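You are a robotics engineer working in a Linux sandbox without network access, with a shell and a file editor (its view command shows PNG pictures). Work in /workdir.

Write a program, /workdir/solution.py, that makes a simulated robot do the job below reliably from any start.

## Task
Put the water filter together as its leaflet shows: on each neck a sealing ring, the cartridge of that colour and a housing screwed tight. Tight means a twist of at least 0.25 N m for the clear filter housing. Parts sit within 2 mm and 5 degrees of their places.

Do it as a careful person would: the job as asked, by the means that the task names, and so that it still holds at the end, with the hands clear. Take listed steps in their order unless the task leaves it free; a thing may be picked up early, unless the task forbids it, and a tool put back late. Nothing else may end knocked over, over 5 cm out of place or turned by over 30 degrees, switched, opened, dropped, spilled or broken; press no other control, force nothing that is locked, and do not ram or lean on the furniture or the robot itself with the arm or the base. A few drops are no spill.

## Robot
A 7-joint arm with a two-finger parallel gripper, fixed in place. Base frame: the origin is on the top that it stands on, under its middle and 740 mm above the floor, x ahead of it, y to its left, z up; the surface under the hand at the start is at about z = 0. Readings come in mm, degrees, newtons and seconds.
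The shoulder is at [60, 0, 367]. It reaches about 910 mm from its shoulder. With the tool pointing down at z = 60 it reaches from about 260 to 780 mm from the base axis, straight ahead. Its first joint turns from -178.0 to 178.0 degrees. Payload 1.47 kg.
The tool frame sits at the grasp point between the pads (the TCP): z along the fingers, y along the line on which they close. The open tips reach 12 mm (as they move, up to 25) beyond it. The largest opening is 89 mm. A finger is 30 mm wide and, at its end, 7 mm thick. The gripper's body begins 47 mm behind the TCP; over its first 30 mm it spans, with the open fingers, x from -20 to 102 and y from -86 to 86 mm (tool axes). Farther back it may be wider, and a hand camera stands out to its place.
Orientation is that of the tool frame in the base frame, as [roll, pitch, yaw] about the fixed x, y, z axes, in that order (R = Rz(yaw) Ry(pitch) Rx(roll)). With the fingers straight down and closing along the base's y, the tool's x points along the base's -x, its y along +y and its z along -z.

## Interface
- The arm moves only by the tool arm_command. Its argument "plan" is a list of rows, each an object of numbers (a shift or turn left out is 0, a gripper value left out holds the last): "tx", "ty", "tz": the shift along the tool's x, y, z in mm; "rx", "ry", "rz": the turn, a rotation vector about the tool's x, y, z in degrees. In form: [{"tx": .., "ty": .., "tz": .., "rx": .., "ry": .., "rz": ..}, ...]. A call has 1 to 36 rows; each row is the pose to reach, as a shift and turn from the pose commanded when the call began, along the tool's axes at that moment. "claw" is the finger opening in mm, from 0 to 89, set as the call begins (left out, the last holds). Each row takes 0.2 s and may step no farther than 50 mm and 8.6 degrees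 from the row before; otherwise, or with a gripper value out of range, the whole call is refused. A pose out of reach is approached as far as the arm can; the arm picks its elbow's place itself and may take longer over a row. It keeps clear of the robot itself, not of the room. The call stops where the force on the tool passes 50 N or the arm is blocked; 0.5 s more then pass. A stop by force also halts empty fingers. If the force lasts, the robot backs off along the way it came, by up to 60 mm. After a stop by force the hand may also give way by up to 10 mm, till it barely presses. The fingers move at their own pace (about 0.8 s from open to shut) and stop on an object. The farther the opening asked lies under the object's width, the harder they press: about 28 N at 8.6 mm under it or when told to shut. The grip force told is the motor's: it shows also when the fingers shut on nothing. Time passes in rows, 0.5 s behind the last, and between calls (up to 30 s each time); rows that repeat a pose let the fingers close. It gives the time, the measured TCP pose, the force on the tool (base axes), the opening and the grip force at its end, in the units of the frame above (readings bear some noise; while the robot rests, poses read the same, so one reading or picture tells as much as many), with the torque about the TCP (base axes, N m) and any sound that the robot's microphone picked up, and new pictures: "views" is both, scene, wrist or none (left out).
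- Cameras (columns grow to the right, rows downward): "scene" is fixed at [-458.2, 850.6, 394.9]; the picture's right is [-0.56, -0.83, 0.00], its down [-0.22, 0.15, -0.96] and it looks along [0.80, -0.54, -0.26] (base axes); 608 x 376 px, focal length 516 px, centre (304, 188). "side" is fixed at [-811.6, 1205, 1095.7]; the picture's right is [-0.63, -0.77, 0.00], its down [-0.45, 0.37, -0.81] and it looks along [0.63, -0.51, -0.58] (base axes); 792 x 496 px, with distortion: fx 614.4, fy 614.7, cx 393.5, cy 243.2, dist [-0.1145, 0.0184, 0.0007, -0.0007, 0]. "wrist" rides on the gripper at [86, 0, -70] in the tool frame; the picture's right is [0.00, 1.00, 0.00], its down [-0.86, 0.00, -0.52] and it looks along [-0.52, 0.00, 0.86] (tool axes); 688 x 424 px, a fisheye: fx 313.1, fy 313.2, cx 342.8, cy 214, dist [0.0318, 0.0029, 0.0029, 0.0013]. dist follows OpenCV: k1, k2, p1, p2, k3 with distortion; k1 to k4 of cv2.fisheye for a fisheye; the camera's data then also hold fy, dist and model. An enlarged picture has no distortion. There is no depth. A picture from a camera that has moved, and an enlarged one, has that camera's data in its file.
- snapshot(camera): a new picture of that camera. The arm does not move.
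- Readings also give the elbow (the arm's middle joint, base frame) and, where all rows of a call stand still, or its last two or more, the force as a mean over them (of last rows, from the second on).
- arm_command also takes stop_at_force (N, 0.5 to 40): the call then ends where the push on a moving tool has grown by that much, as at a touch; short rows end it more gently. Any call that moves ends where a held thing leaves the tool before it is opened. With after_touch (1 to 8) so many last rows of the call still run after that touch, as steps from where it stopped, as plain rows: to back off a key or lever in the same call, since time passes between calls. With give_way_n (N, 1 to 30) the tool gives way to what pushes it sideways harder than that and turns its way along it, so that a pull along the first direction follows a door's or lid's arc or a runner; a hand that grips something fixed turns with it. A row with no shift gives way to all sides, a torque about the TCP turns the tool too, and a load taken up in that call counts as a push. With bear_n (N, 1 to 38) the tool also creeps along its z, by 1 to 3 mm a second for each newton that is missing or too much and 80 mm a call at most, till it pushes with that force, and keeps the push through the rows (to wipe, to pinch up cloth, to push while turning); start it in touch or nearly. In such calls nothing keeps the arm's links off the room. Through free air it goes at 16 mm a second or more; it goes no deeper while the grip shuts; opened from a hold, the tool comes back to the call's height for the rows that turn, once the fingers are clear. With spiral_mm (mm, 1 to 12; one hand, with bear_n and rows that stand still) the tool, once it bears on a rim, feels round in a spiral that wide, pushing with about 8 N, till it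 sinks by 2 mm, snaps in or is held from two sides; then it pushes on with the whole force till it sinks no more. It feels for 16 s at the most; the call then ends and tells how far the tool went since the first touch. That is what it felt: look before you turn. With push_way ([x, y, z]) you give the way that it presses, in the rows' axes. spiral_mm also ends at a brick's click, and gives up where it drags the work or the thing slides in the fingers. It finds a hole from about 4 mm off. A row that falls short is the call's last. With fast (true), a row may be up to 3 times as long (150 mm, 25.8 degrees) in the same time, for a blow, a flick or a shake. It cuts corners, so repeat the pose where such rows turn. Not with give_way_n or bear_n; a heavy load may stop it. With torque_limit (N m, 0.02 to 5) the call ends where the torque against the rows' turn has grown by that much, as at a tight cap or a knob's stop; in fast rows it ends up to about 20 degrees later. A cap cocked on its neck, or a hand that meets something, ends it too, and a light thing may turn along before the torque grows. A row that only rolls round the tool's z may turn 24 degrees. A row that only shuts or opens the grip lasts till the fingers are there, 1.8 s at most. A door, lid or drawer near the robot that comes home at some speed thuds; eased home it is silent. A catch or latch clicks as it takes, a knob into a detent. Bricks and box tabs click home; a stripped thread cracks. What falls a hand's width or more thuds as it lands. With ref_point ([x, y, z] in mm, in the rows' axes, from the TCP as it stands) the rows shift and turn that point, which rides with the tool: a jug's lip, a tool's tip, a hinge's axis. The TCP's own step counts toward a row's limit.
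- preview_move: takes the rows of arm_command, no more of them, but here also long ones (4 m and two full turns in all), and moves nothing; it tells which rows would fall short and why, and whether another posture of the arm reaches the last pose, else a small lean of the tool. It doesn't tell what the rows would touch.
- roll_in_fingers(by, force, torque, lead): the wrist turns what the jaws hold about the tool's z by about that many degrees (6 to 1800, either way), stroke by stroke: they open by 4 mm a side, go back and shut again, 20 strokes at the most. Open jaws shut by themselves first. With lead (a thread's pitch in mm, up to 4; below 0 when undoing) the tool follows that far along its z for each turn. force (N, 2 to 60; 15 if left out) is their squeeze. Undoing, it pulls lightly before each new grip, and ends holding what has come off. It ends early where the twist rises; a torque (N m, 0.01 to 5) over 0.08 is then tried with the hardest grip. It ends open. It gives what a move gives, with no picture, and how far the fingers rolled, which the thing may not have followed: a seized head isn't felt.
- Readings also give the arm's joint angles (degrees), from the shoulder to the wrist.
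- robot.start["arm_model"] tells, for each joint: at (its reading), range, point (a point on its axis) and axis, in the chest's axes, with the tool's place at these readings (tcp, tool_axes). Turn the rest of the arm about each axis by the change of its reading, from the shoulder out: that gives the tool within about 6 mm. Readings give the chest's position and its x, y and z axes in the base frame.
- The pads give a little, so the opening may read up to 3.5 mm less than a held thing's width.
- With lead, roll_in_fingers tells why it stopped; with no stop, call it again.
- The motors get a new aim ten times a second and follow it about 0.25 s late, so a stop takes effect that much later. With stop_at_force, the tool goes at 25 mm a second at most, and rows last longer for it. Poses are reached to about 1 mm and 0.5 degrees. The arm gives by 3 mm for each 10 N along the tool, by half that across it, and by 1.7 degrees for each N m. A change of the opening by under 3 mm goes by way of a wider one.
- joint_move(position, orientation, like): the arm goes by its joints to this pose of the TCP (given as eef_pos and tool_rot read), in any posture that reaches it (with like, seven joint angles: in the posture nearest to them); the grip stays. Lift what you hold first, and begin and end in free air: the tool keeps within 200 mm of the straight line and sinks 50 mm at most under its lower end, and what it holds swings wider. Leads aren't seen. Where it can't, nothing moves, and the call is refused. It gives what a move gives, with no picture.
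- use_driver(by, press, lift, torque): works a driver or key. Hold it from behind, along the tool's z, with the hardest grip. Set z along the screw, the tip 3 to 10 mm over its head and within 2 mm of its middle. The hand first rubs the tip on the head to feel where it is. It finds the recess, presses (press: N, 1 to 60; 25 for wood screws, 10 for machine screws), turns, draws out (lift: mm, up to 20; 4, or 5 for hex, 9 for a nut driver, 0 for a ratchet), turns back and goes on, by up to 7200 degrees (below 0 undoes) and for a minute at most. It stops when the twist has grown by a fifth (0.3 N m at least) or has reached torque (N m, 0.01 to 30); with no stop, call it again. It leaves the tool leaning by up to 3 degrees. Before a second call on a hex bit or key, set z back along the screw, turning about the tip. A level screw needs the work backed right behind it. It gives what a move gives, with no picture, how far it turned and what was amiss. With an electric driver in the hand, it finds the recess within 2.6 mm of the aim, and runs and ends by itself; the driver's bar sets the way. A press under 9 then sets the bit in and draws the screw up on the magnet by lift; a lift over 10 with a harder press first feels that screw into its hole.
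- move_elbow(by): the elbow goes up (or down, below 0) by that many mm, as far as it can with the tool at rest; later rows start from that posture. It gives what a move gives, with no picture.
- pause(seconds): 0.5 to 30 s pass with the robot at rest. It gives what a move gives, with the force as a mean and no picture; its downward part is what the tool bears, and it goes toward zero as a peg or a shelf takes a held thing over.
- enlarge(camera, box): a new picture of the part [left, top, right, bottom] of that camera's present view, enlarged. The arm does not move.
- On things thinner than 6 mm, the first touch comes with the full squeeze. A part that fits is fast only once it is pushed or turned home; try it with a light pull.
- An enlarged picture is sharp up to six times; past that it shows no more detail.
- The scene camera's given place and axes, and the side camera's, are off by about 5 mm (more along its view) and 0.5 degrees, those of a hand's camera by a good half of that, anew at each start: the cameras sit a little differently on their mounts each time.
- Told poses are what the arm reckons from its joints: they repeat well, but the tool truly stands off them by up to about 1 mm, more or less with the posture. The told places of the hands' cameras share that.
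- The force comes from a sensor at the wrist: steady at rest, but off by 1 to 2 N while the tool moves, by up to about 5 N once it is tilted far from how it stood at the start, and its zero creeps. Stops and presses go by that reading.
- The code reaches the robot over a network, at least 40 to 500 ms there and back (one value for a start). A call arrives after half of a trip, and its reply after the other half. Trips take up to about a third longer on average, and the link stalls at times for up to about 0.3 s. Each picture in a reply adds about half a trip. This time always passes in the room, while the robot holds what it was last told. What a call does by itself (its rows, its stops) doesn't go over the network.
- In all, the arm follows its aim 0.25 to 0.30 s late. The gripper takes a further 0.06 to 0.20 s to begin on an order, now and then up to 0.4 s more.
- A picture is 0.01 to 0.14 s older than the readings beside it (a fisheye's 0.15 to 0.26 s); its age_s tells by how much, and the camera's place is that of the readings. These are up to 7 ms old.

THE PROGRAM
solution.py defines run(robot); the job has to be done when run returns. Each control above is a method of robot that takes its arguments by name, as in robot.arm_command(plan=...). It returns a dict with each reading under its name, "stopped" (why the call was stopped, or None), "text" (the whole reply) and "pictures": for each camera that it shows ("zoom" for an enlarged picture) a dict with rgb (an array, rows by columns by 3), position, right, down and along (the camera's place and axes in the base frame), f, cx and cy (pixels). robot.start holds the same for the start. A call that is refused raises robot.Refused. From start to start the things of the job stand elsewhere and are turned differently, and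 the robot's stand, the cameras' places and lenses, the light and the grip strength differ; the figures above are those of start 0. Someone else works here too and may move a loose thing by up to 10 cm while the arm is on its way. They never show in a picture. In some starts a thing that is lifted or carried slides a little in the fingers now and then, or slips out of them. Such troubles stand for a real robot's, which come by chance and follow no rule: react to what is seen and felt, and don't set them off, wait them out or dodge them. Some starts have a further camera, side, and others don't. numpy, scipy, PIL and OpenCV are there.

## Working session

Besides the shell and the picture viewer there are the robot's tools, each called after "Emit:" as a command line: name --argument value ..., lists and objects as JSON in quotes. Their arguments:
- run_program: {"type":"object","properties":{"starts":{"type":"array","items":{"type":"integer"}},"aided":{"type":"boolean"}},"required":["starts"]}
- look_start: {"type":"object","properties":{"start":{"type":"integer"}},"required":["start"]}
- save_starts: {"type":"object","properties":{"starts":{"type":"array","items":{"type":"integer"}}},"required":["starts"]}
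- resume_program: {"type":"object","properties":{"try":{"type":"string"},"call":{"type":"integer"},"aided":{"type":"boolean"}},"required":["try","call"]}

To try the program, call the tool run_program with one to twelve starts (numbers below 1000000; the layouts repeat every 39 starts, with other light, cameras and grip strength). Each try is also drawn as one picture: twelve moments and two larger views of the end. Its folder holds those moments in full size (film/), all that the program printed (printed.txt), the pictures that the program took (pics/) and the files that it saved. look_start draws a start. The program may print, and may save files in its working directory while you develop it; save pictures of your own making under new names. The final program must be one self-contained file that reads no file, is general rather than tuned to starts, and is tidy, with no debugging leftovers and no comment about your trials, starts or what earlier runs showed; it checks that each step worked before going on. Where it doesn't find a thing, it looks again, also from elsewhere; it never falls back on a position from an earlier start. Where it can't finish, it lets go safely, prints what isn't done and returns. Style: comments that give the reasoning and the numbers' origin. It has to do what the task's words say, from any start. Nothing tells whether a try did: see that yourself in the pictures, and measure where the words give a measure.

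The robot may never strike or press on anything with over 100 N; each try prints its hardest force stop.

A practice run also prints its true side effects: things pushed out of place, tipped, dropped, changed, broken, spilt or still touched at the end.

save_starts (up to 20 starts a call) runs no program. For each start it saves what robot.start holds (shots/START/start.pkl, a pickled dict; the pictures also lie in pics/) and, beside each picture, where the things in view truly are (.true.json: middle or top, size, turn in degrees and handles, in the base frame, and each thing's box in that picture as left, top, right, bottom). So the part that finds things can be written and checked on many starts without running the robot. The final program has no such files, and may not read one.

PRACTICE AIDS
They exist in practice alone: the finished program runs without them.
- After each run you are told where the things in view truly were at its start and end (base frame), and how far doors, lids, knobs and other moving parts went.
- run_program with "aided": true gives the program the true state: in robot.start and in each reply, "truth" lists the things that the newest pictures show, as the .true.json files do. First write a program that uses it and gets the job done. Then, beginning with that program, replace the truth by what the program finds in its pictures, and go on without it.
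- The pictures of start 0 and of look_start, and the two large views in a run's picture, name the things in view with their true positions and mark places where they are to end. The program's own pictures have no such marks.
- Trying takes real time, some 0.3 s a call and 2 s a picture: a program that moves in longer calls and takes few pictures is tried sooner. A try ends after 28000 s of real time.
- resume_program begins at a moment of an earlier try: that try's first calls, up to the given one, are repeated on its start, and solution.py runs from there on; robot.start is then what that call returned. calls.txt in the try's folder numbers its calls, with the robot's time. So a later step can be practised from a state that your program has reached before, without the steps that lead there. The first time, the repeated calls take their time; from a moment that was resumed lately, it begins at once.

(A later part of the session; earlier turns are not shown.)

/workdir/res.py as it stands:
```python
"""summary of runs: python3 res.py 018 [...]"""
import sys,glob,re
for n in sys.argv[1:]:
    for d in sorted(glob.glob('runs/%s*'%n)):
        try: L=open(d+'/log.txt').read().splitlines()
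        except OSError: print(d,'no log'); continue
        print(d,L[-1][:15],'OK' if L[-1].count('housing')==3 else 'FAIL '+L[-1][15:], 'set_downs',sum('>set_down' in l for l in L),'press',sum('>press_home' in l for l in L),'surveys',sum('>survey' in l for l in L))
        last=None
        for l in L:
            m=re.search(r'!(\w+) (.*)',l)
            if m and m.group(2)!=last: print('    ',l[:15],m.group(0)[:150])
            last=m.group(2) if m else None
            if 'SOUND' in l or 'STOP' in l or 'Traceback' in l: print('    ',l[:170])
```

Emit:
run_program --starts '[0,5,28,21]'

```text
start 0: the program ran to its end; ended at 954 s after 460 calls; force stops 0; side effects: none; picture: runs/018_start0/film.png
truly, at the start (base frame, mm): red sealing ring middle [184.0, 530.0, 22.0], turned 90.0 degrees; white filter cartridge middle [384.0, 108.0, 52.0], turned 119.0 degrees; red sealing ring middle [279.0, 530.0, 22.0], turned 90.0 degrees; black filter cartridge middle [264.0, 60.0, 52.0], turned -94.0 degrees; red sealing ring middle [374.0, 530.0, 22.0], turned 90.0 degrees; orange filter cartridge middle [247.0, -81.0, 40.0], turned 91.0 degrees; clear filter housing middle [99.0, 533.0, 51.0], turned 123.0 degrees; clear filter housing middle [330.0, 618.0, 63.0], turned 112.0 degrees; clear filter housing middle [378.0, 316.0, 63.0], turned -161.0 degrees; filter base middle [213.0, 300.0, 79.0], turned -90.0 degrees; green parts board middle [279.0, 315.0, 10.0], turned -90.0 degrees
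truly, at the end (base frame, mm): red sealing ring middle [218.0, 414.0, 42.0], turned -90.0 degrees; white filter cartridge middle [220.0, 414.0, 80.0], turned -34.0 degrees; red sealing ring middle [219.0, 329.0, 42.0], turned 89.0 degrees; black filter cartridge middle [219.0, 329.0, 80.0], turned 24.0 degrees; red sealing ring middle [219.0, 243.0, 42.0], turned -90.0 degrees; orange filter cartridge middle [219.0, 245.0, 80.0], turned -122.0 degrees; clear filter housing middle [219.0, 414.0, 95.0], turned -101.0 degrees; clear filter housing middle [219.0, 244.0, 95.0], turned -106.0 degrees; clear filter housing middle [219.0, 329.0, 95.0], turned 16.0 degrees; filter base middle [213.0, 300.0, 79.0], turned -90.0 degrees; green parts board middle [279.0, 315.0, 10.0], turned -90.0 degrees; filter leaflet middle [549.0, 270.0, 133.0], turned -89.0 degrees
Looking again, because the ring does not sit home
The filter is put together.

start 5: the program ran to its end; ended at 602 s after 270 calls; force stops 0; side effects: none; picture: runs/018_start5/film.png
truly, at the start (base frame, mm): red sealing ring middle [530.0, -184.0, 22.0], turned 0.0 degrees; white filter cartridge middle [72.0, -486.0, 16.0], turned 0.0 degrees; red sealing ring middle [530.0, -279.0, 22.0], turned 0.0 degrees; black filter cartridge middle [278.0, -331.0, 52.0], turned -85.0 degrees; red sealing ring middle [530.0, -374.0, 22.0], turned 0.0 degrees; orange filter cartridge middle [346.0, -356.0, 52.0], turned 126.0 degrees; clear filter housing middle [610.0, -197.0, 63.0], turned -37.0 degrees; clear filter housing middle [644.0, -279.0, 63.0], turned 159.0 degrees; clear filter housing middle [752.0, -460.0, 25.0], turned -123.0 degrees; filter base middle [300.0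, -213.0, 79.0], turned -180.0 degrees; green parts board middle [315.0, -279.0, 10.0], turned -180.0 degrees
truly, at the end (base frame, mm): red sealing ring middle [415.0, -218.0, 42.0], turned 0.0 degrees; white filter cartridge middle [35.0, -503.0, 40.0], turned 41.0 degrees; red sealing ring middle [331.0, -219.0, 42.0], turned -180.0 degrees; black filter cartridge middle [278.0, -331.0, 52.0], turned -85.0 degrees; red sealing ring middle [245.0, -219.0, 42.0], turned -180.0 degrees; orange filter cartridge middle [346.0, -356.0, 52.0], turned 126.0 degrees; clear filter housing middle [610.0, -197.0, 63.0], turned -37.0 degrees; clear filter housing middle [644.0, -279.0, 63.0], turned 159.0 degrees; clear filter housing middle [752.0, -460.0, 25.0], turned -123.0 degrees; filter base middle [300.0, -213.0, 79.0], turned -180.0 degrees; green parts board middle [315.0, -279.0, 10.0], turned 180.0 degrees
Looking again, because the camera can't get to the white cartridge
Looking again, because the arm did not arrive: it fell short
Looking again, because the camera can't get to the white cartridge
Looking again, because the camera can't get to the white cartridge
Looking again, because the camera can't get to the white cartridge
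.base_views(), room.base, room.parts())
                    ~~~~~~~~^^^^^^^^^^^^^^^^^^^^^^^^^^^^^^^^^^^^^^^^^^^^
  File "solution.py", line 1829, in w
    try: r = fn(*a, **k)
             ~~^^^^^^^^^
  File "solution.py", line 1057, in fit_base
    numbers, quality = fit_edges(views, base_outline, place, (4, 4, 0.05, 2), blockers, (6.0, 4.0, 2.0, 1.0))
                       ~~~~~~~~~^^^^^^^^^^^^^^^^^^^^^^^^^^^^^^^^^^^^^^^^^^^^^^^^^^^^^^^^^^^^^^^^^^^^^^^^^^^^^
  File "solution.py", line 997, in fit_edges
    weights = np.concatenate(weights)
ValueError: need at least one array to concatenate

start 28: the program ran to its end; ended at 1047 s after 591 calls; force stops 0; side effects: none; picture: runs/018_start28/film.png
truly, at the start (base frame, mm): red sealing ring middle [530.0, -184.0, 22.0], turned 0.0 degrees; white filter cartridge middle [-34.0, -343.0, 52.0], turned -14.0 degrees; red sealing ring middle [530.0, -279.0, 22.0], turned 0.0 degrees; black filter cartridge middle [103.0, -314.0, 52.0], turned -17.0 degrees; red sealing ring middle [530.0, -374.0, 22.0], turned 0.0 degrees; orange filter cartridge middle [1.0, -240.0, 52.0], turned -175.0 degrees; clear filter housing middle [664.0, -91.0, 51.0], turned 3.0 degrees; clear filter housing middle [768.0, -473.0, 25.0], turned -117.0 degrees; clear filter housing middle [618.0, -426.0, 63.0], turned -25.0 degrees; filter base middle [300.0, -213.0, 79.0], turned -180.0 degrees; green parts board middle [315.0, -279.0, 10.0], turned -180.0 degrees
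truly, at the end (base frame, mm): red sealing ring middle [415.0, -219.0, 42.0], turned -180.0 degrees; white filter cartridge middle [414.0, -219.0, 80.0], turned -90.0 degrees; red sealing ring middle [330.0, -218.0, 42.0], turned 179.0 degrees; black filter cartridge middle [330.0, -219.0, 80.0], turned -160.0 degrees; red sealing ring middle [244.0, -219.0, 42.0], turned 178.0 degrees; orange filter cartridge middle [244.0, -219.0, 80.0], turned -26.0 degrees; clear filter housing middle [414.0, -219.0, 95.0], turned 131.0 degrees; clear filter housing middle [244.0, -219.0, 95.0], turned -90.0 degrees; clear filter housing middle [329.0, -219.0, 95.0], turned 134.0 degrees; filter base middle [300.0, -213.0, 79.0], turned 180.0 degrees; green parts board middle [315.0, -279.0, 10.0], turned 180.0 degrees; filter leaflet middle [310.0, -572.0, 133.0], turned -180.0 degrees
Looking again, because the white cartridge slipped out of the fingers
Looking again, because there is no way to grip the housing
Looking again, because there is no way to grip the housing
Looking again, because there is no way to grip the housing
The filter is put together.

start 21: the program ran to its end; ended at 936 s after 560 calls; force stops 1, the hardest at 228 N; side effects: none; picture: runs/018_start21/film.png
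truly, at the start (base frame, mm): red sealing ring middle [230.0, -184.0, 22.0], turned 0.0 degrees; white filter cartridge middle [-249.0, -424.0, 52.0], turned 67.0 degrees; red sealing ring middle [230.0, -279.0, 22.0], turned 0.0 degrees; black filter cartridge middle [-259.0, -304.0, 52.0], turned 171.0 degrees; red sealing ring middle [230.0, -374.0, 22.0], turned 0.0 degrees; orange filter cartridge middle [-170.0, -300.0, 52.0], turned -136.0 degrees; clear filter housing middle [298.0, -89.0, 51.0], turned -169.0 degrees; clear filter housing middle [326.0, -472.0, 51.0], turned 33.0 degrees; clear filter housing middle [97.0, -343.0, 63.0], turned 125.0 degrees; filter leaflet middle [3.0, -558.0, 133.0], turned -178.0 degrees; green parts board middle [15.0, -279.0, 10.0], turned -180.0 degrees; filter base middle [0.0, -213.0, 79.0], turned -180.0 degrees
truly, at the end (base frame, mm): red sealing ring middle [114.0, -223.0, 42.0], turned -150.0 degrees; white filter cartridge middle [-249.0, -424.0, 52.0], turned 67.0 degrees; red sealing ring middle [47.0, -184.0, 49.0], turned -45.0 degrees; black filter cartridge middle [-259.0, -304.0, 52.0], turned 171.0 degrees; red sealing ring middle [230.0, -374.0, 22.0], turned 0.0 degrees; orange filter cartridge middle [-170.0, -300.0, 52.0], turned -136.0 degrees; clear filter housing middle [298.0, -89.0, 51.0], turned -169.0 degrees; clear filter housing middle [326.0, -472.0, 51.0], turned 33.0 degrees; clear filter housing middle [97.0, -343.0, 63.0], turned 125.0 degrees; filter base middle [0.0, -216.0, 79.0], turned 179.0 degrees; green parts board middle [15.0, -279.0, 10.0], turned 180.0 degrees; filter leaflet middle [3.0, -558.0, 133.0], turned -178.0 degrees
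Looking again, because the ring has shifted in the fingers
Looking again, because the ring slipped out of the fingers
Looking again, because there is no way to grip the ring
Looking again, because there is no way to grip the ring
Looking again, because there is no way to grip the ring
Looking again, because there is no way to grip the ring
Looking again, because there is no way to grip the ring
Looking again, because there is no way to grip the ring
Not done: the cartridge of neck 1 from the inlet
Not done: the housing of neck 1 from the inlet
Not done: the ring of neck 2 from the inlet
Not done: the cartridge of neck 2 from the inlet
Not done: the housing of neck 2 from the inlet
Not done: the ring of neck 3 from the inlet
Not done: the cartridge of neck 3 from the inlet
Not done: the housing of neck 3 from the inlet
```

```bash
cd /workdir
python3 res.py 018; grep -v "pic \|   at " runs/018_start21/log.txt | cut -c1-240 | awk '/>fit \(ring, 0/{f=1} f' | head -90
```

```text
runs/018_start0  460   954 1471 OK set_downs 2 press 4 surveys 2
      133   206  325 !fit Trouble('the ring does not sit home')
runs/018_start21  560   936 1255 FAIL  end ((ring), (), ()) set_downs 1 press 0 surveys 8
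       98   164  255 !align Trouble('the ring has shifted in the fingers')
       98   164  255 !set_down Trouble('there is no free spot for the ring')
       99   169  265 !feel Trouble('the ring slipped out of the fingers')
      140   227  358   STOP stopped in row 3: the held thing left the tool; the commanded pose is now the measured one
      140   228  358 !travel Trouble('the ring slipped out of the fingers')
      208   346  510 !fit Trouble('there is no way to grip the ring')
      277   460  663 !fit Trouble('there is no way to grip the ring')
      348   578  822 !fit Trouble('there is no way to grip the ring')
      418   694  968 !fit Trouble('there is no way to grip the ring')
      488   810 1103 !fit Trouble('there is no way to grip the ring')
      558   932 1252 !fit Trouble('there is no way to grip the ring')
runs/018_start28  591  1047 1624 OK set_downs 2 press 0 surveys 5
      122   167  276   STOP stopped in row 19: the held thing left the tool; the commanded pose is now the measured one
      122   172  276 !travel Trouble('the white cartridge slipped out of the fingers')
      335   611  998 !fit Trouble('there is no way to grip the housing')
      370   656 1059 !fit Trouble('there is no way to grip the housing')
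      438   752 1183 !fit Trouble('there is no way to grip the housing')
runs/018_start5  270   602 1011 FAIL  end ((ring), (ring), (ring)) set_downs 2 press 0 surveys 6
      154   237  386 !examine Trouble("the camera can't get to the white cartridge")
      156   286  488 !survey Trouble('the arm did not arrive: it fell short')
      192   384  649 !examine Trouble("the camera can't get to the white cartridge")
      222   485  814 !examine Trouble("the camera can't get to the white cartridge")
      254   572  941 !examine Trouble("the camera can't get to the white cartridge")
      270   602 1011 !fit_base ValueError('need at least one array to concatenate')
      270   602 1011 Traceback (most recent call last):
  32    45   66 >fit (ring, 0)
  32    45   66  >examine (ring@[ 230.6 -184.7   21.9]/[ 1.  1. 57.])
  34    52   71   travel  -> P[ 225.2 -189.7  146.6]/y42.7/l0 | P[ 225.6 -190.1  146.4]/y42.6/l0 w88.8 F [ 0.1 -0.3  0.1] J [ -83.  -25.   44.  171.   33.   32. -114.] None
  36    52   74   move_elbow [ 225.7 -190.3  145.7] [ -77.  -23.   36.  171.   27.   30. -109.] [6. 3. 1.] None None None
  38    60   79   travel  -> P[ 236.  -179.7  146.6]/y-137.3/l0 | P[ 236.3 -179.6  146. ]/y-137.2/l0 w88.8 F [ 0.1 -0.6  0.2] J [-88. -29.  55. 170.  43.  36.  63.] None
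  39    60   82   measure_part (ring@[ 230.1 -184.7   22.1]/[ 0.  0. 57.], 1.00)
  39    60   82  >take (ring@[ 230.1 -184.7   22.1]/[ 0.  0. 57.])
  40    63   83   claw (24.00) -> None | P[ 236.2 -179.7  146. ]/y-137.2/l0 w24.1 F [ 0.  -0.3  0.2] J [-88. -29.  55. 170.  43.  36.  63.] None
  41    63   84   move_elbow [ 236.4 -179.6  146. ] [-72. -23.  34. 172.  25.  30.  75.] [7. 6. 1.] None None None
  43    67   87   travel  -> P[ 251.4 -184.7   95.1]/y-90.0/l0 | P[ 251.1 -184.6   95.3]/y-90.2/l0 w24.1 F [ 0.  -0.6  0.1] J [-71.  -2.  28. 170.   4.  12.  44.] None
  44    67   90   fit_part  -> (ring@[ 230.6 -184.8   22.2]/[ 0.  0. 57.], 1.00)
  46    73   95   feel (P[ 251.8 -184.8   44.2]/y-90.0/l0) -> True | P[ 251.4 -186.    45.6]/y-89.7/l0 w24.1 F [ 0.  -0.4  1.2] J [-51.  15.  -2. 166. -33.  -1.  70.] stopped in row 14: the force on the tool changed by as much as was asked;
  48    75  103   claw (0.00) -> None | P[ 251.5 -186.    45.7]/y-89.7/l0 w11.2 F [ 0.2 -0.4  0.5] J [-51.  15.  -2. 166. -33.  -1.  70.] None
  48    75  103  take  -> True
  48    75  103  >place (0)
  50    81  113   travel  -> P[  96.1 -228.5  101.6]/y120.2/l0 | P[  96.7 -228.1  101.4]/y120.2/l0 w11.2 F [ 0.2 -0.3 -0.2] J [-72. -10. -12. 177.  -9.  13. 164.] None
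  50    81  113   >align (0, 76.00)
  51    81  116    fit_part  -> (ring@[ 115.7 -217.5   78.8]/[-4.  5. 57.], 0.96)
  51    81  116    held ring@[-1.4 21.3 23.5]/[ -0.  -0. -57.] => ring@[-0.3 21.7 22.6]/[  6.  -1. -57.]
  51    81  116    fit_base  -> (P[  31.1 -219.5    0. ]/y-179.8/l0, 0.99)
  53    85  121   feel (P[  98.5 -231.7   85.8]/y120.2/l6) -> False | P[  97.6 -232.3   85.6]/y120.2/l6 w11.2 F [ 0.3 -0.4 -0.2] J [-73.  -2.  -9. 171. -11.  16. 170.] None
  54    86  122   settle (P[  98.5 -231.7   85.8]/y120.2/l6) -> None | P[  98.8 -231.8   85.7]/y120.2/l6 w11.2 F [ 0.  -0.6  0.2] J [-72.  -2.  -9. 171. -11.  16. 170.] None
  55    87  125   feel (P[  98.5 -231.7   76.8]/y120.2/l6) -> True | P[  98.2 -231.3   82.9]/y120.2/l6 w11.2 F [ 0.2 -0.2  0.8] J [-72.  -1.  -9. 171. -11.  15. 170.] stopped in row 3: the force on the tool changed by as much as was asked; 
  55    87  125   >release ()
  56    89  127    claw (24.00) -> None | P[  98.3 -231.3   82.9]/y120.2/l6 w24.4 F [0.  0.1 0. ] J [-72.  -1.  -9. 171. -11.  15. 170.] None
  57    91  129   release  -> ring@[ 115.7 -218.8   60.1]/[ 0. -0. 57.]
  57    91  129  place  -> ring@[ 115.7 -218.8   60.1]/[ 0. -0. 57.]
  57    91  129  >sits_home (ring@[ 115.7 -218.8   60.1]/[ 0. -0. 57.], 0)
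  58    91  131   fit_part  -> (ring@[ 115.7 -219.1   41.7]/[-1.  1. 57.], 0.98)
  58    91  131  sits_home  -> True
  58    91  131 >fit (ring, 1)
  58    91  131  >examine (ring@[ 230.4 -280.    20.9]/[ 0. -0. 57.])
  60    99  138   travel  -> P[ 223.2 -278.3  145.6]/y-13.7/l0 | P[ 222.7 -278.6  145.9]/y-13.7/l0 w24.4 F [-0.2 -0.2  0. ] J [-24.  -7. -37. 159. -10.  27. -39.] None
  63   103  144   travel  -> P[ 232.1 -272.9  145.6]/y-103.7/l0 | P[ 232.  -273.4  144.9]/y-103.6/l0 w24.4 F [-0.3 -0.2  0.3] J [-33.  -6. -26. 159.  -6.  27.  50.] None
  64   103  146   measure_part (ring@[ 230.8 -279.3   22.1]/[ 0. -0. 57.], 1.00)
  64   103  146  >take (ring@[ 230.8 -279.3   22.1]/[ 0. -0. 57.])
  65   105  147   claw (24.00) -> None | P[ 232.  -273.4  145. ]/y-103.6/l0 w24.4 F [-0.2 -0.3  0.4] J [-33.  -6. -26. 159.  -6.  27.  50.] None
  67   108  150   travel  -> P[ 252.1 -279.3   95.1]/y-90.0/l0 | P[ 251.4 -279.1   95.5]/y-90.4/l0 w24.4 F [-0.1 -0.2  0. ] J [-30.   9. -23. 155.  12.  17.  26.] None
  68   108  152   fit_part  -> (ring@[ 230.6 -279.3   22.2]/[ 0. -0. 57.], 1.00)
  70   113  157   feel (P[ 251.9 -279.3   44.1]/y-90.0/l0) -> True | P[ 252.7 -278.9   45.6]/y-89.9/l0 w24.4 F [ 0.  -0.3  0.7] J [-40.  21. -10. 153.  27.   8.  15.] stopped in row 14: the force on the tool changed by as much as was asked;
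  72   116  164   claw (0.00) -> None | P[ 252.7 -278.9   45.6]/y-89.9/l0 w10.9 F [-0.3 -0.3  0.4] J [-40.  21. -10. 153.  27.   8.  15.] None
  72   116  164  take  -> True
  72   116  164  >place (1)
  74   122  177   travel  -> P[  10.7 -225.5  101.5]/y105.2/l0 | P[  10.7 -225.5  101.5]/y105.1/l0 w10.9 F [-0.3 -0.5 -0.2] J [-79. -10. -32. 176. -24.  14. 168.] None
  74   122  177   >align (1, 76.00)
  75   122  179    fit_part  -> (ring@[  31.6 -219.4   79.1]/[ 1. -4. 57.], 1.00)
  75   122  179    held ring@[ 0.4 21.3 23.4]/[  0.  -0. -57.] => ring@[ 0.3 21.8 22.4]/[ -4.  -0. -57.]
  75   122  180    fit_base  -> (P[  31. -219.    0.]/y-179.8/l0, 0.95)
  77   126  185   feel (P[   9.8 -223.7   85.6]/y105.1/l4) -> False | P[   9.5 -223.7   85.7]/y105.2/l3 w10.9 F [-0.4 -0.2  0.5] J [-76.  -4. -36. 178. -20.   2. 164.] None
  78   127  187   settle (P[   9.8 -223.7   85.6]/y105.1/l4) -> None | P[   9.9 -223.6   85.3]/y105.2/l4 w10.9 F [-0.1 -0.2  0. ] J [-73.  -4. -38. 178. -17.   2. 161.] None
  79   130  193   feel (P[   9.8 -223.7   76.6]/y105.1/l4) -> True | P[  10.6 -224.1   81.2]/y105.9/l2 w10.9 F [ 0.5 -1.1  0.3] J [-82.  -2. -18. 176.  13.   6. 141.] stopped in row 3: the force on the tool passed its limit at 228 N (the re
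  79   130  193   >release ()
  80   131  196    claw (24.00) -> None | P[   9.9 -223.    83.8]/y105.6/l2 w24.1 F [ 0.3 -0.4  0.3] J [-82.  -3. -19. 177.  13.   6. 140.] None
  81   133  197   release  -> ring@[  32.2 -218.    59.4]/[-1. -3. 57.]
  81   133  197  place  -> ring@[  32.2 -218.    59.4]/[-1. -3. 57.]
  81   133  197  >sits_home (ring@[  32.2 -218.    59.4]/[-1. -3. 57.], 1)
  82   133  199   fit_part  -> (ring@[  31.  -219.2   46.2]/[ 2. -0. 57.], 0.49)
  82   133  199  sits_home  -> False
  82   133  199  >examine (ring@[  32.2 -218.    59.4]/[-1. -3. 57.])
  84   138  203   travel  -> P[ -12.1 -252.3  171.1]/y-142.3/l30 | P[ -12.7 -252.5  171.2]/y-142.6/l30 w24.1 F [ 0.1 -0.3 -0.1] J [-68.  -2. -48. 147.  13.  62.  18.] None
  87   143  209   travel  -> P[  66.5 -262.3  171.1]/y-52.3/l30 | P[  66.8 -262.2  171.5]/y-51.7/l30 w24.1 F [-0.4 -0.1  0.3] J [-49.  -1. -30. 147. -15.  63. -16.] None
  88   143  215   measure_part (ring@[  30.9 -218.2   52.7]/[12. 17. 53.], 0.78)
  88   143  215  >take (ring@[  30.9 -218.2   52.7]/[12. 17. 53.])
  89   149  219   claw (24.00) -> None | P[  66.7 -262.2  171.6]/y-51.7/l30 w24.1 F [-0.1  0.2  0.4] J [-49.  -1. -30. 147. -15.  63. -16.] None
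  91   152  223   travel  -> P[  10.6 -223.4  131.8]/y-75.0/l0 | P[  10.7 -222.7  131.7]/y-75.0/l0 w24.1 F [-0.1 -0.4  0.4] J [-88. -23. -21. 177. -19.  25. -15.] None
  92   152  225   fit_part  -> (ring@[  31.2 -218.6   52.7]/[12. 17. 53.], 0.85)
  94   157  229   feel (P[  10.8 -223.8   80.8]/y-75.0/l0) -> False | P[  11.  -224.4   80.9]/y-75.0/l0 w24.1 F [-0.4 -0.1  0.8] J [-78.  -2. -27. 176.  -6.   6. -24.] None
  95   159  232   claw (0.00) -> None | P[  10.3 -223.7   81.2]/y-74.8/l0 w11.2 F [-3.   3.6  6.6] J [-78.  -2. -27. 176.  -7.   6. -23.] None
  95   159  232  take  -> True
  95   159  232  >place (1)
  97   164  250   travel  -> P[  55.  -235.4   98.8]/y47.2/l22 | P[  54.6 -236.1   98.5]/y47.0/l22 w5.9 F [-0.1 -0.1  0.2] J [-67.  -3. -15. 168. -48.  30. -82.] None
  97   164  250   >align (1, 76.00)
  98   164  253    fit_part  -> (ring@[  31.9 -219.    79.9]/[ 8.  8. 56.], 0.36)
  98   164  253    fit_part  -> (ring@[  32.8 -218.2   79.5]/[-6. -6. 57.], 0.19)
  98   164  253    fit_part  -> (ring@[  30.9 -219.7   78.9]/[ 9.  9. 56.], 0.28)
  98   164  253    fit_part  -> (ring@[  36.5 -213.6   76.6]/[-20. -16.  51.], 0.30)
  98   164  253    fit_part  -> (ring@[  27.2 -222.4   76.6]/[13. 13. 54.], 0.29)
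  98   164  253    fit_part  -> (ring@[  26.3 -221.    70.5]/[ 5.  4. 57.], 0.19)
  98   164  253    fit_part  -> (ring@[  29.7 -216.    66.7]/[-10.  -9.  56.], 0.18)
  98   164  253    fit_part  -> (ring@[  24.7 -222.1   70. ]/[ 7.  7. 56.], 0.32)
  98   164  254    fit_part  -> (ring@[  33.2 -213.3   68.9]/[-15. -12.  54.], 0.30)
  98   164  254    fit_part  -> (ring@[  25.8 -222.5   74.4]/[18. 18. 51.], 0.35)
  98   164  254    fit_part  -> (ring@[  35.9 -217.9   86.8]/[-1. -1. 57.], 0.38)
  98   164  254    fit_part  -> (ring@[  36.3 -217.7   87. ]/[-3. -3. 57.], 0.34)
  98   164  254    fit_part  -> (ring@[  37.3 -217.9   90. ]/[ 5.  5. 57.], 0.44)
  98   164  254    fit_part  -> (ring@[  38.4 -215.4   85.2]/[-13. -11.  55.], 0.22)
  98   164  254    fit_part  -> (ring@[  28.5 -224.3   84.2]/[10. 10. 55.], 0.41)
  98   164  254    fit_part  -> (ring@[  23.7 -218.3   58.2]/[-2. -1. 57.], 0.27)
  98   164  254    fit_part  -> (ring@[  26.4 -216.4   59.6]/[-3. -2. 57.], 0.30)
  98   164  254    fit_part  -> (ring@[  22.9 -219.9   60.5]/[ 7.  7. 56.], 0.25)
```

View /workdir/runs/018_start21/film.png

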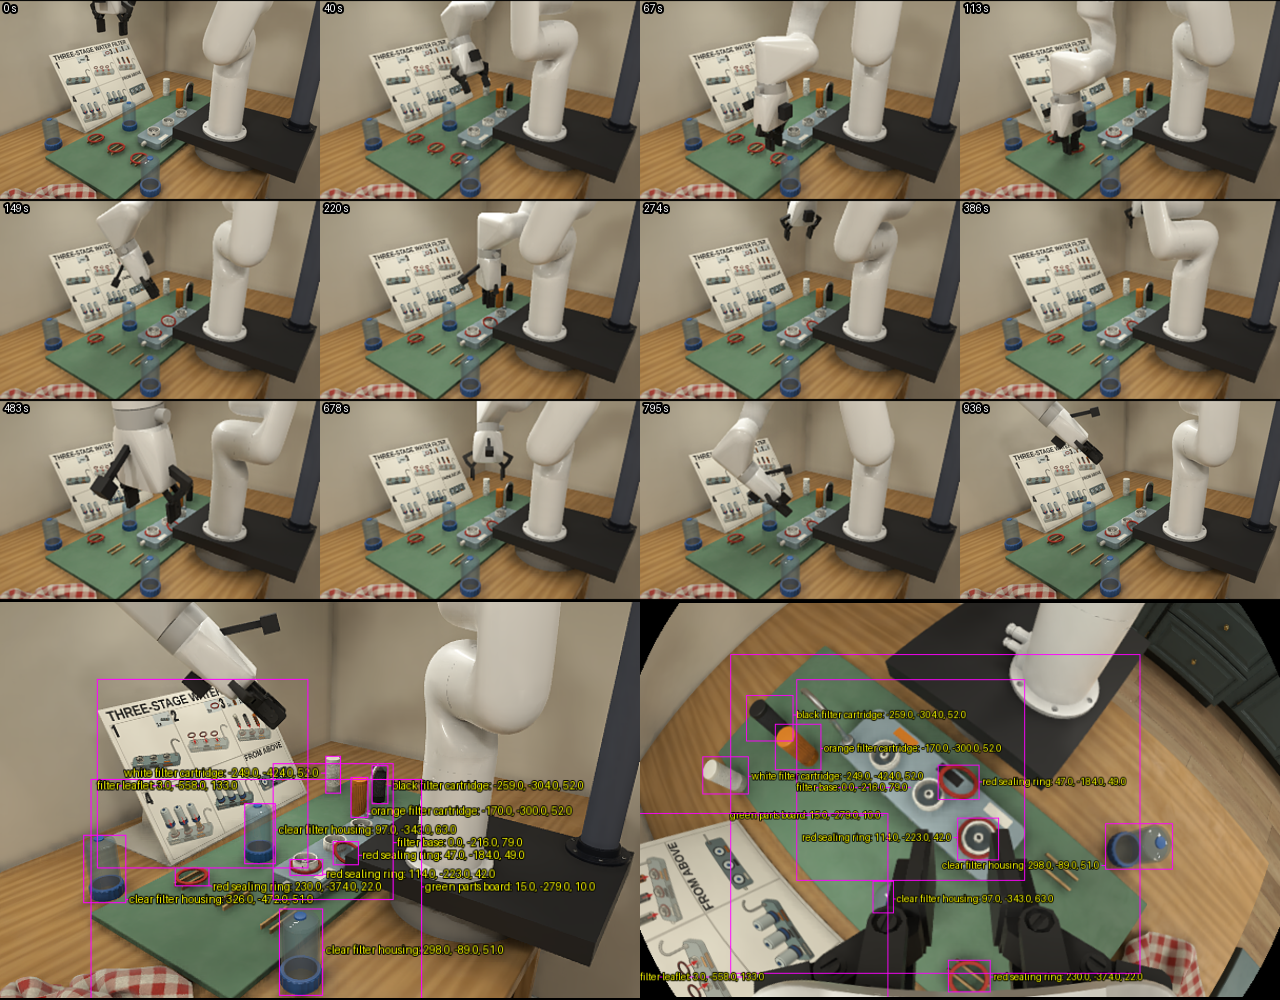

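```bash
cd /workdir && F() { grep -v "pic \|   at " runs/$1/log.txt | cut -c1-200; }; F 018_start5 | awk '/>fit \(white/{f=1} f' | sed -n '1,38p'; echo; F 018_start28 | grep -A12 -m1 ">fit (housing, 2"; F 018_start28 | awk '/>fit \(housing, 2/{n++} n==4' | head -24; echo; F 018_start0 | grep -E "sits_home|fit_part.*ring|measure_part|push_down|feel.*True|settle" | head -42 | cut -c1-150
```

```text
 110   162  265 >fit (white, 0)
 110   162  265  >examine (white@[  75.  -484.1   18.9]/[-0. 57.  2.])
 112   166  269   travel  -> P[  91.9 -452.5  138.6]/y61.8/l20 | P[  92.4 -453.1  138.4]/y61.7/l20 w24.3 F [-0.9  0.  -0.7] J [-113.   14.   25.  140.  -62.   18.  -93.] None
 115   172  280   travel  -> P[  76.1 -519.8  138.6]/y-88.2/l20 | P[  76.1 -519.3  138.1]/y-88.2/l20 w24.3 F [-0.4  0.1 -0.3] J [-101.   40.   16.   92.  -10.   69.    6.] None
 116   172  284   measure_part (white@[  73.  -484.9   15.4]/[-0. 57.  0.], 0.99)
 116   172  284   bore_shade  -> (1.00, 0.15)
 116   172  284   bore_shade  -> (-1.00, 0.00)
 116   172  284  >take (white@[  73.  -484.9   15.4]/[  0. -57.  -0.])
 117   174  286   claw (44.00) -> None | P[  76.1 -519.5  138.6]/y-88.2/l20 w44.5 F [-0.8  0.1  0. ] J [-101.   40.   16.   92.  -10.   69.    6.] None
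 117   174  286   travel  -> None | P[  76.1 -519.5  138.6]/y-88.2/l20 w44.5 F [-0.8  0.1  0. ] J [-101.   40.   16.   92.  -10.   69.    6.] None
 117   174  286  take  -> False
 117   174  286  >take (white@[  73.  -484.9   15.4]/[  0. -57.  -0.])
 118   175  286   claw (44.00) -> None | P[  76.1 -519.5  138.6]/y-88.2/l20 w44.5 F [-0.6  0.1  0. ] J [-101.   40.   16.   92.  -10.   69.    6.] None
 120   179  290   travel  -> P[  73.  -499.6   80. ]/y-90.0/l0 | P[  72.2 -499.8   79.7]/y-89.7/l0 w44.5 F [-0.2  0.  -0.4] J [-102.   32.   13.  121.  -15.   29.   12.] None
 121   179  292   fit_part  -> (white@[  73.5 -484.9   15.4]/[  0. -57.  -0.], 0.98)
 123   184  296   feel (P[  73.5 -499.4   30. ]/y-90.0/l0) -> False | P[  74.4 -500.1   31. ]/y-90.2/l0 w44.5 F [-0.3  0.2 -0.5] J [-100.   39.   10.  119.  -16.   23.   13.] None
 124   186  299   claw (0.00) -> None | P[  74.5 -500.    31.1]/y-90.2/l0 w31.5 F [-0.5  0.2 -0.6] J [-100.   39.   10.  119.  -16.   23.   13.] None
 124   186  299  take  -> True
 124   186  299  >set_down ()
 126   192  307   travel  -> P[  51.3 -498.3   51.8]/y15.0/l0 | P[  52.  -498.4   52. ]/y14.9/l1 w31.5 F [-0.5  0.2 -0.9] J [-121.   40.   28.  119.  -35.   30.  -82.] None
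 127   192  309   fit_part  -> (white@[  38.2 -501.7   36.2]/[55. 14. -0.], 0.99)
 127   192  309   held white@[-15.1   0.   15.7]/[57. -0.  0.] => white@[-14.3  -0.4  15.6]/[57.  0.  1.]
 129   195  313   feel (P[  50.6 -498.9   28.2]/y14.9/l1) -> True | P[  50.2 -499.2   31.3]/y14.9/l1 w31.2 F [-0.8 -0.3  0. ] J [-119.   42.   26.  118.  -37.   28.  -80.] stopped in row 7: the force 
 129   195  313   >release ()
 130   197  315    claw (44.00) -> None | P[  50.1 -499.1   31.2]/y14.9/l1 w44.1 F [-0.7  0.  -0.3] J [-119.   42.   26.  118.  -37.   28.  -80.] None
 131   198  316   release  -> white@[  36.4 -502.5   15.5]/[55. 14. -0.]
 131   198  316  set_down  -> white@[  36.4 -502.5   15.5]/[55. 14. -0.]
 131   198  316  >examine (white@[  36.4 -502.5   15.5]/[55. 14. -0.])
 132   198  318   move_elbow [  50.1 -499.7   81.3] [-115.   33.   23.  120.  -24.   31.  -90.] [-2. -5.  1.] None None None
 134   202  321   travel  -> P[  71.3 -494.8  135.2]/y12.3/l20 | P[  71.5 -494.3  135. ]/y12.0/l20 w44.1 F [-0.7  0.1 -0.9] J [-99.  24.  17. 122. -43.  41. -62.] None
 137   209  329   travel  -> P[   1.4 -510.1  135.2]/y-167.7/l20 | P[   1.3 -510.8  135.4]/y-167.4/l20 w44.1 F [-0.1  0.  -0.2] J [-106.   30.    3.  109.   21.   51.   50.] None
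 138   209  332   measure_part (white@[  36.8 -502.5   15.3]/[55. 14.  0.], 0.98)
 138   209  332   bore_shade  -> (1.00, 0.02)
 138   209  332   bore_shade  -> (-1.00, 0.45)
 138   209  332  >take (white@[  36.8 -502.5   15.3]/[55. 14.  0.])
 139   210  334   claw (44.00) -> None | P[   1.3 -510.8  135.4]/y-167.4/l20 w44.1 F [-0.5  0.  -0.2] J [-106.   30.    3.  109.   21.   51.   50.] None
 139   210  334   travel  -> None | P[   1.3 -510.8  135.4]/y-167.4/l20 w44.1 F [-0.5  0.  -0.2] J [-106.   30.    3.  109.   21.   51.   50.] None
 139   210  334  take  -> False

 327   602  985 >fit (housing, 2)
 327   602  985  >examine (housing@[ 768.2 -473.1   23.2]/[ 50. -27.  -4.])
 329   606  988   travel  -> P[ 699.6 -468.6  127.6]/y-3.7/l30 | P[ 700.  -468.3  125.7]/y-3.7/l30 w71.6 F [-0.3 -0.1 -0.6] J [-37.  68.  -4.  52.  33.  39. -57.] None
 332   609  993   travel  -> P[ 737.8 -411.5  127.6]/y-63.7/l30 | P[ 737.9 -411.4  127.4]/y-63.8/l30 w71.6 F [-0.4  0.4 -0.8] J [ -9.  74. -40.  53.  26.  37.  32.] None
 333   609  995   measure_part (housing@[ 766.4 -472.5   23.5]/[ 51. -27.  -1.], 0.90)
 333   609  995  >take (housing@[ 766.4 -472.5   23.5]/[ 51. -27.  -1.])
 334   611  996   claw (62.00) -> None | P[ 738.  -411.5  127.8]/y-63.8/l30 w61.6 F [-0.4  0.3 -0.5] J [ -9.  74. -40.  53.  26.  37.  32.] None
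 334   611  996   travel  -> None | P[ 738.  -411.5  127.8]/y-63.8/l30 w61.6 F [-0.4  0.3 -0.5] J [ -9.  74. -40.  53.  26.  37.  32.] None
 334   611  996  take  -> False
 334   611  996  >take (housing@[ 766.4 -472.5   23.5]/[ 51. -27.  -1.])
 335   611  997   claw (62.00) -> None | P[ 738.  -411.5  127.8]/y-63.8/l30 w61.6 F [-0.6  0.1 -0.5] J [ -9.  74. -40.  53.  26.  37.  32.] None
 335   611  998   travel  -> None | P[ 738.  -411.5  127.8]/y-63.8/l30 w61.6 F [-0.6  0.1 -0.5] J [ -9.  74. -40.  53.  26.  37.  32.] None
 335   611  998  take  -> False
 498   827 1292 >fit (housing, 2)
 498   827 1292  >examine (housing@[ 769.4 -473.6   21.3]/[ 50. -27.  -6.])
 500   842 1302   travel  -> P[ 700.8 -469.1  125.6]/y-3.7/l30 | P[ 700.7 -468.5  124.7]/y-3.9/l30 w88.4 F [ 0.7 -0.3  0. ] J [-40.  68.   2.  52.  27.  38. -54.] None
 503   845 1306   travel  -> P[ 739.  -412.   125.6]/y-63.7/l30 | P[ 738.6 -411.8  125.5]/y-63.7/l30 w88.4 F [-0.3  0.5 -0.1] J [-10.  74. -36.  53.  21.  36.  34.] None
 504   845 1308   measure_part (housing@[ 766.3 -472.5   23.8]/[ 51. -27.  -1.], 0.88)
 504   845 1308  >take (housing@[ 766.3 -472.5   23.8]/[ 51. -27.  -1.])
 505   847 1310   claw (62.00) -> None | P[ 738.7 -411.7  125.7]/y-63.7/l30 w61.6 F [-0.2  0.6 -0.1] J [-10.  74. -36.  53.  21.  36.  34.] None
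 505   847 1310   travel  -> None | P[ 738.7 -411.7  125.7]/y-63.7/l30 w61.6 F [-0.2  0.6 -0.1] J [-10.  74. -36.  53.  21.  36.  34.] None
 505   847 1310  take  -> False
 505   847 1310  >take (housing@[ 766.3 -472.5   23.8]/[ 51. -27.  -1.])
 506   848 1310   claw (62.00) -> None | P[ 738.7 -411.8  125.7]/y-63.7/l30 w61.6 F [-0.5  0.6 -0.3] J [-10.  74. -36.  53.  21.  36.  34.] None
 508   853 1317   travel  -> P[ 732.3 -436.1   70. ]/y-9.2/l47 | P[ 732.3 -436.1   70.4]/y-9.2/l47 w61.6 F [-0.1  0.6 -0.6] J [-16.  76. -24.  68.  11.  -4.  -5.] None
 509   853 1318   fit_part  -> (housing@[ 766.6 -472.2   23.7]/[ 51. -27.  -1.], 0.95)
 511   857 1322   feel (P[ 757.6 -462.6   35.9]/y-9.2/l47) -> False | P[ 758.  -462.1   36.5]/y-8.8/l47 w61.6 F [-0.2  0.3 -0.2] J [-24.  94. -27.  36.  10.   8.  -1.] None
 512   859 1324   claw (0.00) -> None | P[ 758.  -462.1   36.6]/y-8.8/l47 w48.8 F [-0.6  0.5 -0.4] J [-24.  94. -27.  36.  10.   8.  -1.] None
 512   859 1324  take  -> True
 512   859 1324  >set_down ()
 514   865 1332   travel  -> P[ 429.2 -359.6   71.1]/y-165.0/l45 | P[ 429.5 -359.8   71.5]/y-164.9/l45 w48.8 F [-0.2  0.3 -0.5] J [  9.  79. -61.  81.  27.  79. 116.] None
 515   865 1334   fit_part  -> (housing@[ 416.1 -363.9   58.9]/[-55. -15.   2.], 0.82)
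 515   865 1334   held housing@[-0.8  0.  18.5]/[40.  0. 41.] => housing@[ 0.9 -0.4 18.8]/[42. -0. 39.]
 517   868 1339   feel (P[ 430.  -358.9   35.9]/y-164.9/l44) -> True | P[ 430.5 -359.3   50. ]/y-165.1/l44 w48.8 F [-0.9  0.1  0.6] J [  9.  80. -59.  81.  29.  76. 116.] stopped in row 7: the force o
 517   868 1339   >release ()
 518   870 1342    claw (62.00) -> None | P[ 430.5 -359.3   50. ]/y-165.1/l44 w62.0 F [-0.6 -0.1  0.4] J [  9.  80. -59.  81.  29.  76. 116.] None
 519   872 1344   release  -> housing@[ 417.5 -363.2   37. ]/[-55. -15.  -0.]

  38    56   77   measure_part (ring@[184.4 530.2  21.7]/[ 0.  0. 57.], 1.00)
  42    61   84   fit_part  -> (ring@[184.4 530.4  21.9]/[ 0.  0. 57.], 1.00)
  48    74  108    fit_part  -> (ring@[218.6 416.1  79.5]/[-6.  1. 57.], 1.00)
  53    82  119   settle (P[221.6 436.   84.8]/y179.9/l7) -> None | P[222.7 435.8  84.8]/y179.9/l7 w10.8 F [-0.1 -0.6 -0.2] J [  37.   30.   29.  127.
  54    83  122   feel (P[221.6 436.   75.8]/y179.9/l7) -> True | P[222.5 435.7  82.4]/y179.9/l7 w10.8 F [ 0.2 -0.6  0.7] J [  38.   30.   28.  127.  
  56    86  126  >sits_home (ring@[220.3 415.1  60.7]/[-0.  0. 57.], 0)
  57    86  128   fit_part  -> (ring@[219.8 415.8  50.3]/[ 6.  5. 57.], 0.76)
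  57    86  128  sits_home  -> False
  63    95  139   measure_part (ring@[219.4 415.7  49.9]/[12.  9. 55.], 0.96)
  66   102  146   feel (P[219.4 415.5  67.9]/y24.0/l0) -> True | P[219.9 415.7  77.5]/y24.1/l0 w45.2 F [ 0.  -0.2 -0.3] J [ 52.  25.  15. 133. -16.  2
  67   105  151   push_down (6.00) -> None | P[219.6 416.   67.3]/y24.1/l0 w45.6 F [-0.9 -1.9  5.4] J [ 54.  27.  14. 133. -17.  22.  57.] None
  68   107  154  >sits_home (ring@[219.4 415.7  49.9]/[12.  9. 55.], 0)
  69   107  156   fit_part  -> (ring@[219.1 415.3  42.5]/[ 0.  0. 57.], 0.96)
  69   107  156  sits_home  -> True
  75   114  166   measure_part (ring@[279.4 530.3  22.2]/[ 0.  0. 57.], 1.00)
  80   121  173   fit_part  -> (ring@[279.3 530.6  22.2]/[ 0.  0. 57.], 1.00)
  82   127  179   feel (P[279.3 551.8  44.1]/y180.0/l0) -> True | P[279.5 551.8  44.9]/y-180.0/l0 w24.0 F [-0.3 -0.5  0.4] J [ 40.  55.  33.  93. -40.
  88   135  199    fit_part  -> (ring@[220.  331.4  78.6]/[ 2.  1. 57.], 0.98)
  91   140  206   settle (P[218.  350.8  85.7]/y179.9/l2) -> None | P[217.6 350.7  85.7]/y179.9/l3 w10.8 F [ 0.  -0.3 -0.2] J [ 39.  17.  23. 147. -29
  92   141  209   feel (P[218.  350.8  76.7]/y179.9/l2) -> True | P[218.1 351.7  81.7]/y179.9/l3 w10.8 F [-0.3 -0.3  0.6] J [ 40.  18.  22. 146. -30. 
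  94   144  215  >sits_home (ring@[219.5 331.4  59. ]/[-0. -0. 57.], 1)
  95   144  216   fit_part  -> (ring@[219.3 330.3  42.1]/[-1.  0. 57.], 0.93)
  95   144  216  sits_home  -> True
 101   153  227   measure_part (ring@[374.3 530.3  21.8]/[ 0.  0. 57.], 1.00)
 104   156  231   fit_part  -> (ring@[374.6 530.1  22. ]/[ 0.  0. 57.], 1.00)
 106   162  236   feel (P[374.6 508.8  44.1]/y-0.0/l0) -> True | P[375.1 509.1  44.9]/y-0.3/l0 w24.0 F [-0.4 -1.   0.3] J [62. 49. -5. 94.  6. 37. 55.
 111   172  270    fit_part  -> (ring@[219.1 246.1  78.1]/[-1.  1. 57.], 1.00)
 116   179  284   settle (P[219.7 265.9  85.9]/y179.8/l2) -> None | P[220.  265.7  85.9]/y179.8/l2 w11.2 F [-0.2 -0.5 -0.4] J [  19.    9.   35.  161.
 117   180  288   feel (P[219.7 265.9  76.9]/y179.8/l2) -> True | P[220.3 266.1  81.4]/y179.9/l2 w11.2 F [-0.1 -0.4  0.5] J [  20.   10.   32.  161.  
 119   184  292  >sits_home (ring@[220.2 245.5  58.5]/[-0. -0. 57.], 2)
 120   184  294   fit_part  -> (ring@[219.8 245.5  49.3]/[ 6. 11. 56.], 0.85)
 120   184  294  sits_home  -> False
 127   195  306   measure_part (ring@[219.2 245.7  50. ]/[ 7. 13. 55.], 0.87)
 130   202  312   feel (P[219.5 245.2  67.9]/y12.0/l0) -> True | P[219.7 246.3  89.2]/y12.0/l0 w45.2 F [-0.1 -0.4 -0.2] J [ 24.   5.  30. 164. -11.  1
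 131   204  319   push_down (6.00) -> None | P[219.3 246.3  87.9]/y12.1/l1 w45.6 F [0.  1.3 4.8] J [ 25.   5.  29. 164. -14.  13.  55.] None
 132   206  322  >sits_home (ring@[219.2 245.7  50. ]/[ 7. 13. 55.], 2)
 133   206  325   fit_part  -> (ring@[219.1 245.2  45.2]/[-2. -0. 57.], 0.62)
 133   206  325  sits_home  -> False
 165   254  396   measure_part (ring@[219.3 245.6  50.4]/[ 7. 12. 55.], 0.87)
 168   260  403   feel (P[219.5 245.2  67.9]/y12.1/l0) -> True | P[219.4 246.4  89.1]/y12.1/l0 w44.8 F [-0.1 -0.1  0.5] J [  8.   6.  44. 164. -21.  1
 169   263  411   push_down (6.00) -> None | P[219.4 246.3  87.5]/y12.2/l1 w45.2 F [-0.4  1.6  5.9] J [  9.   7.  42. 163. -24.  13.  63.] None
 170   265  414  >sits_home (ring@[219.3 245.6  50.4]/[ 7. 12. 55.], 2)
```

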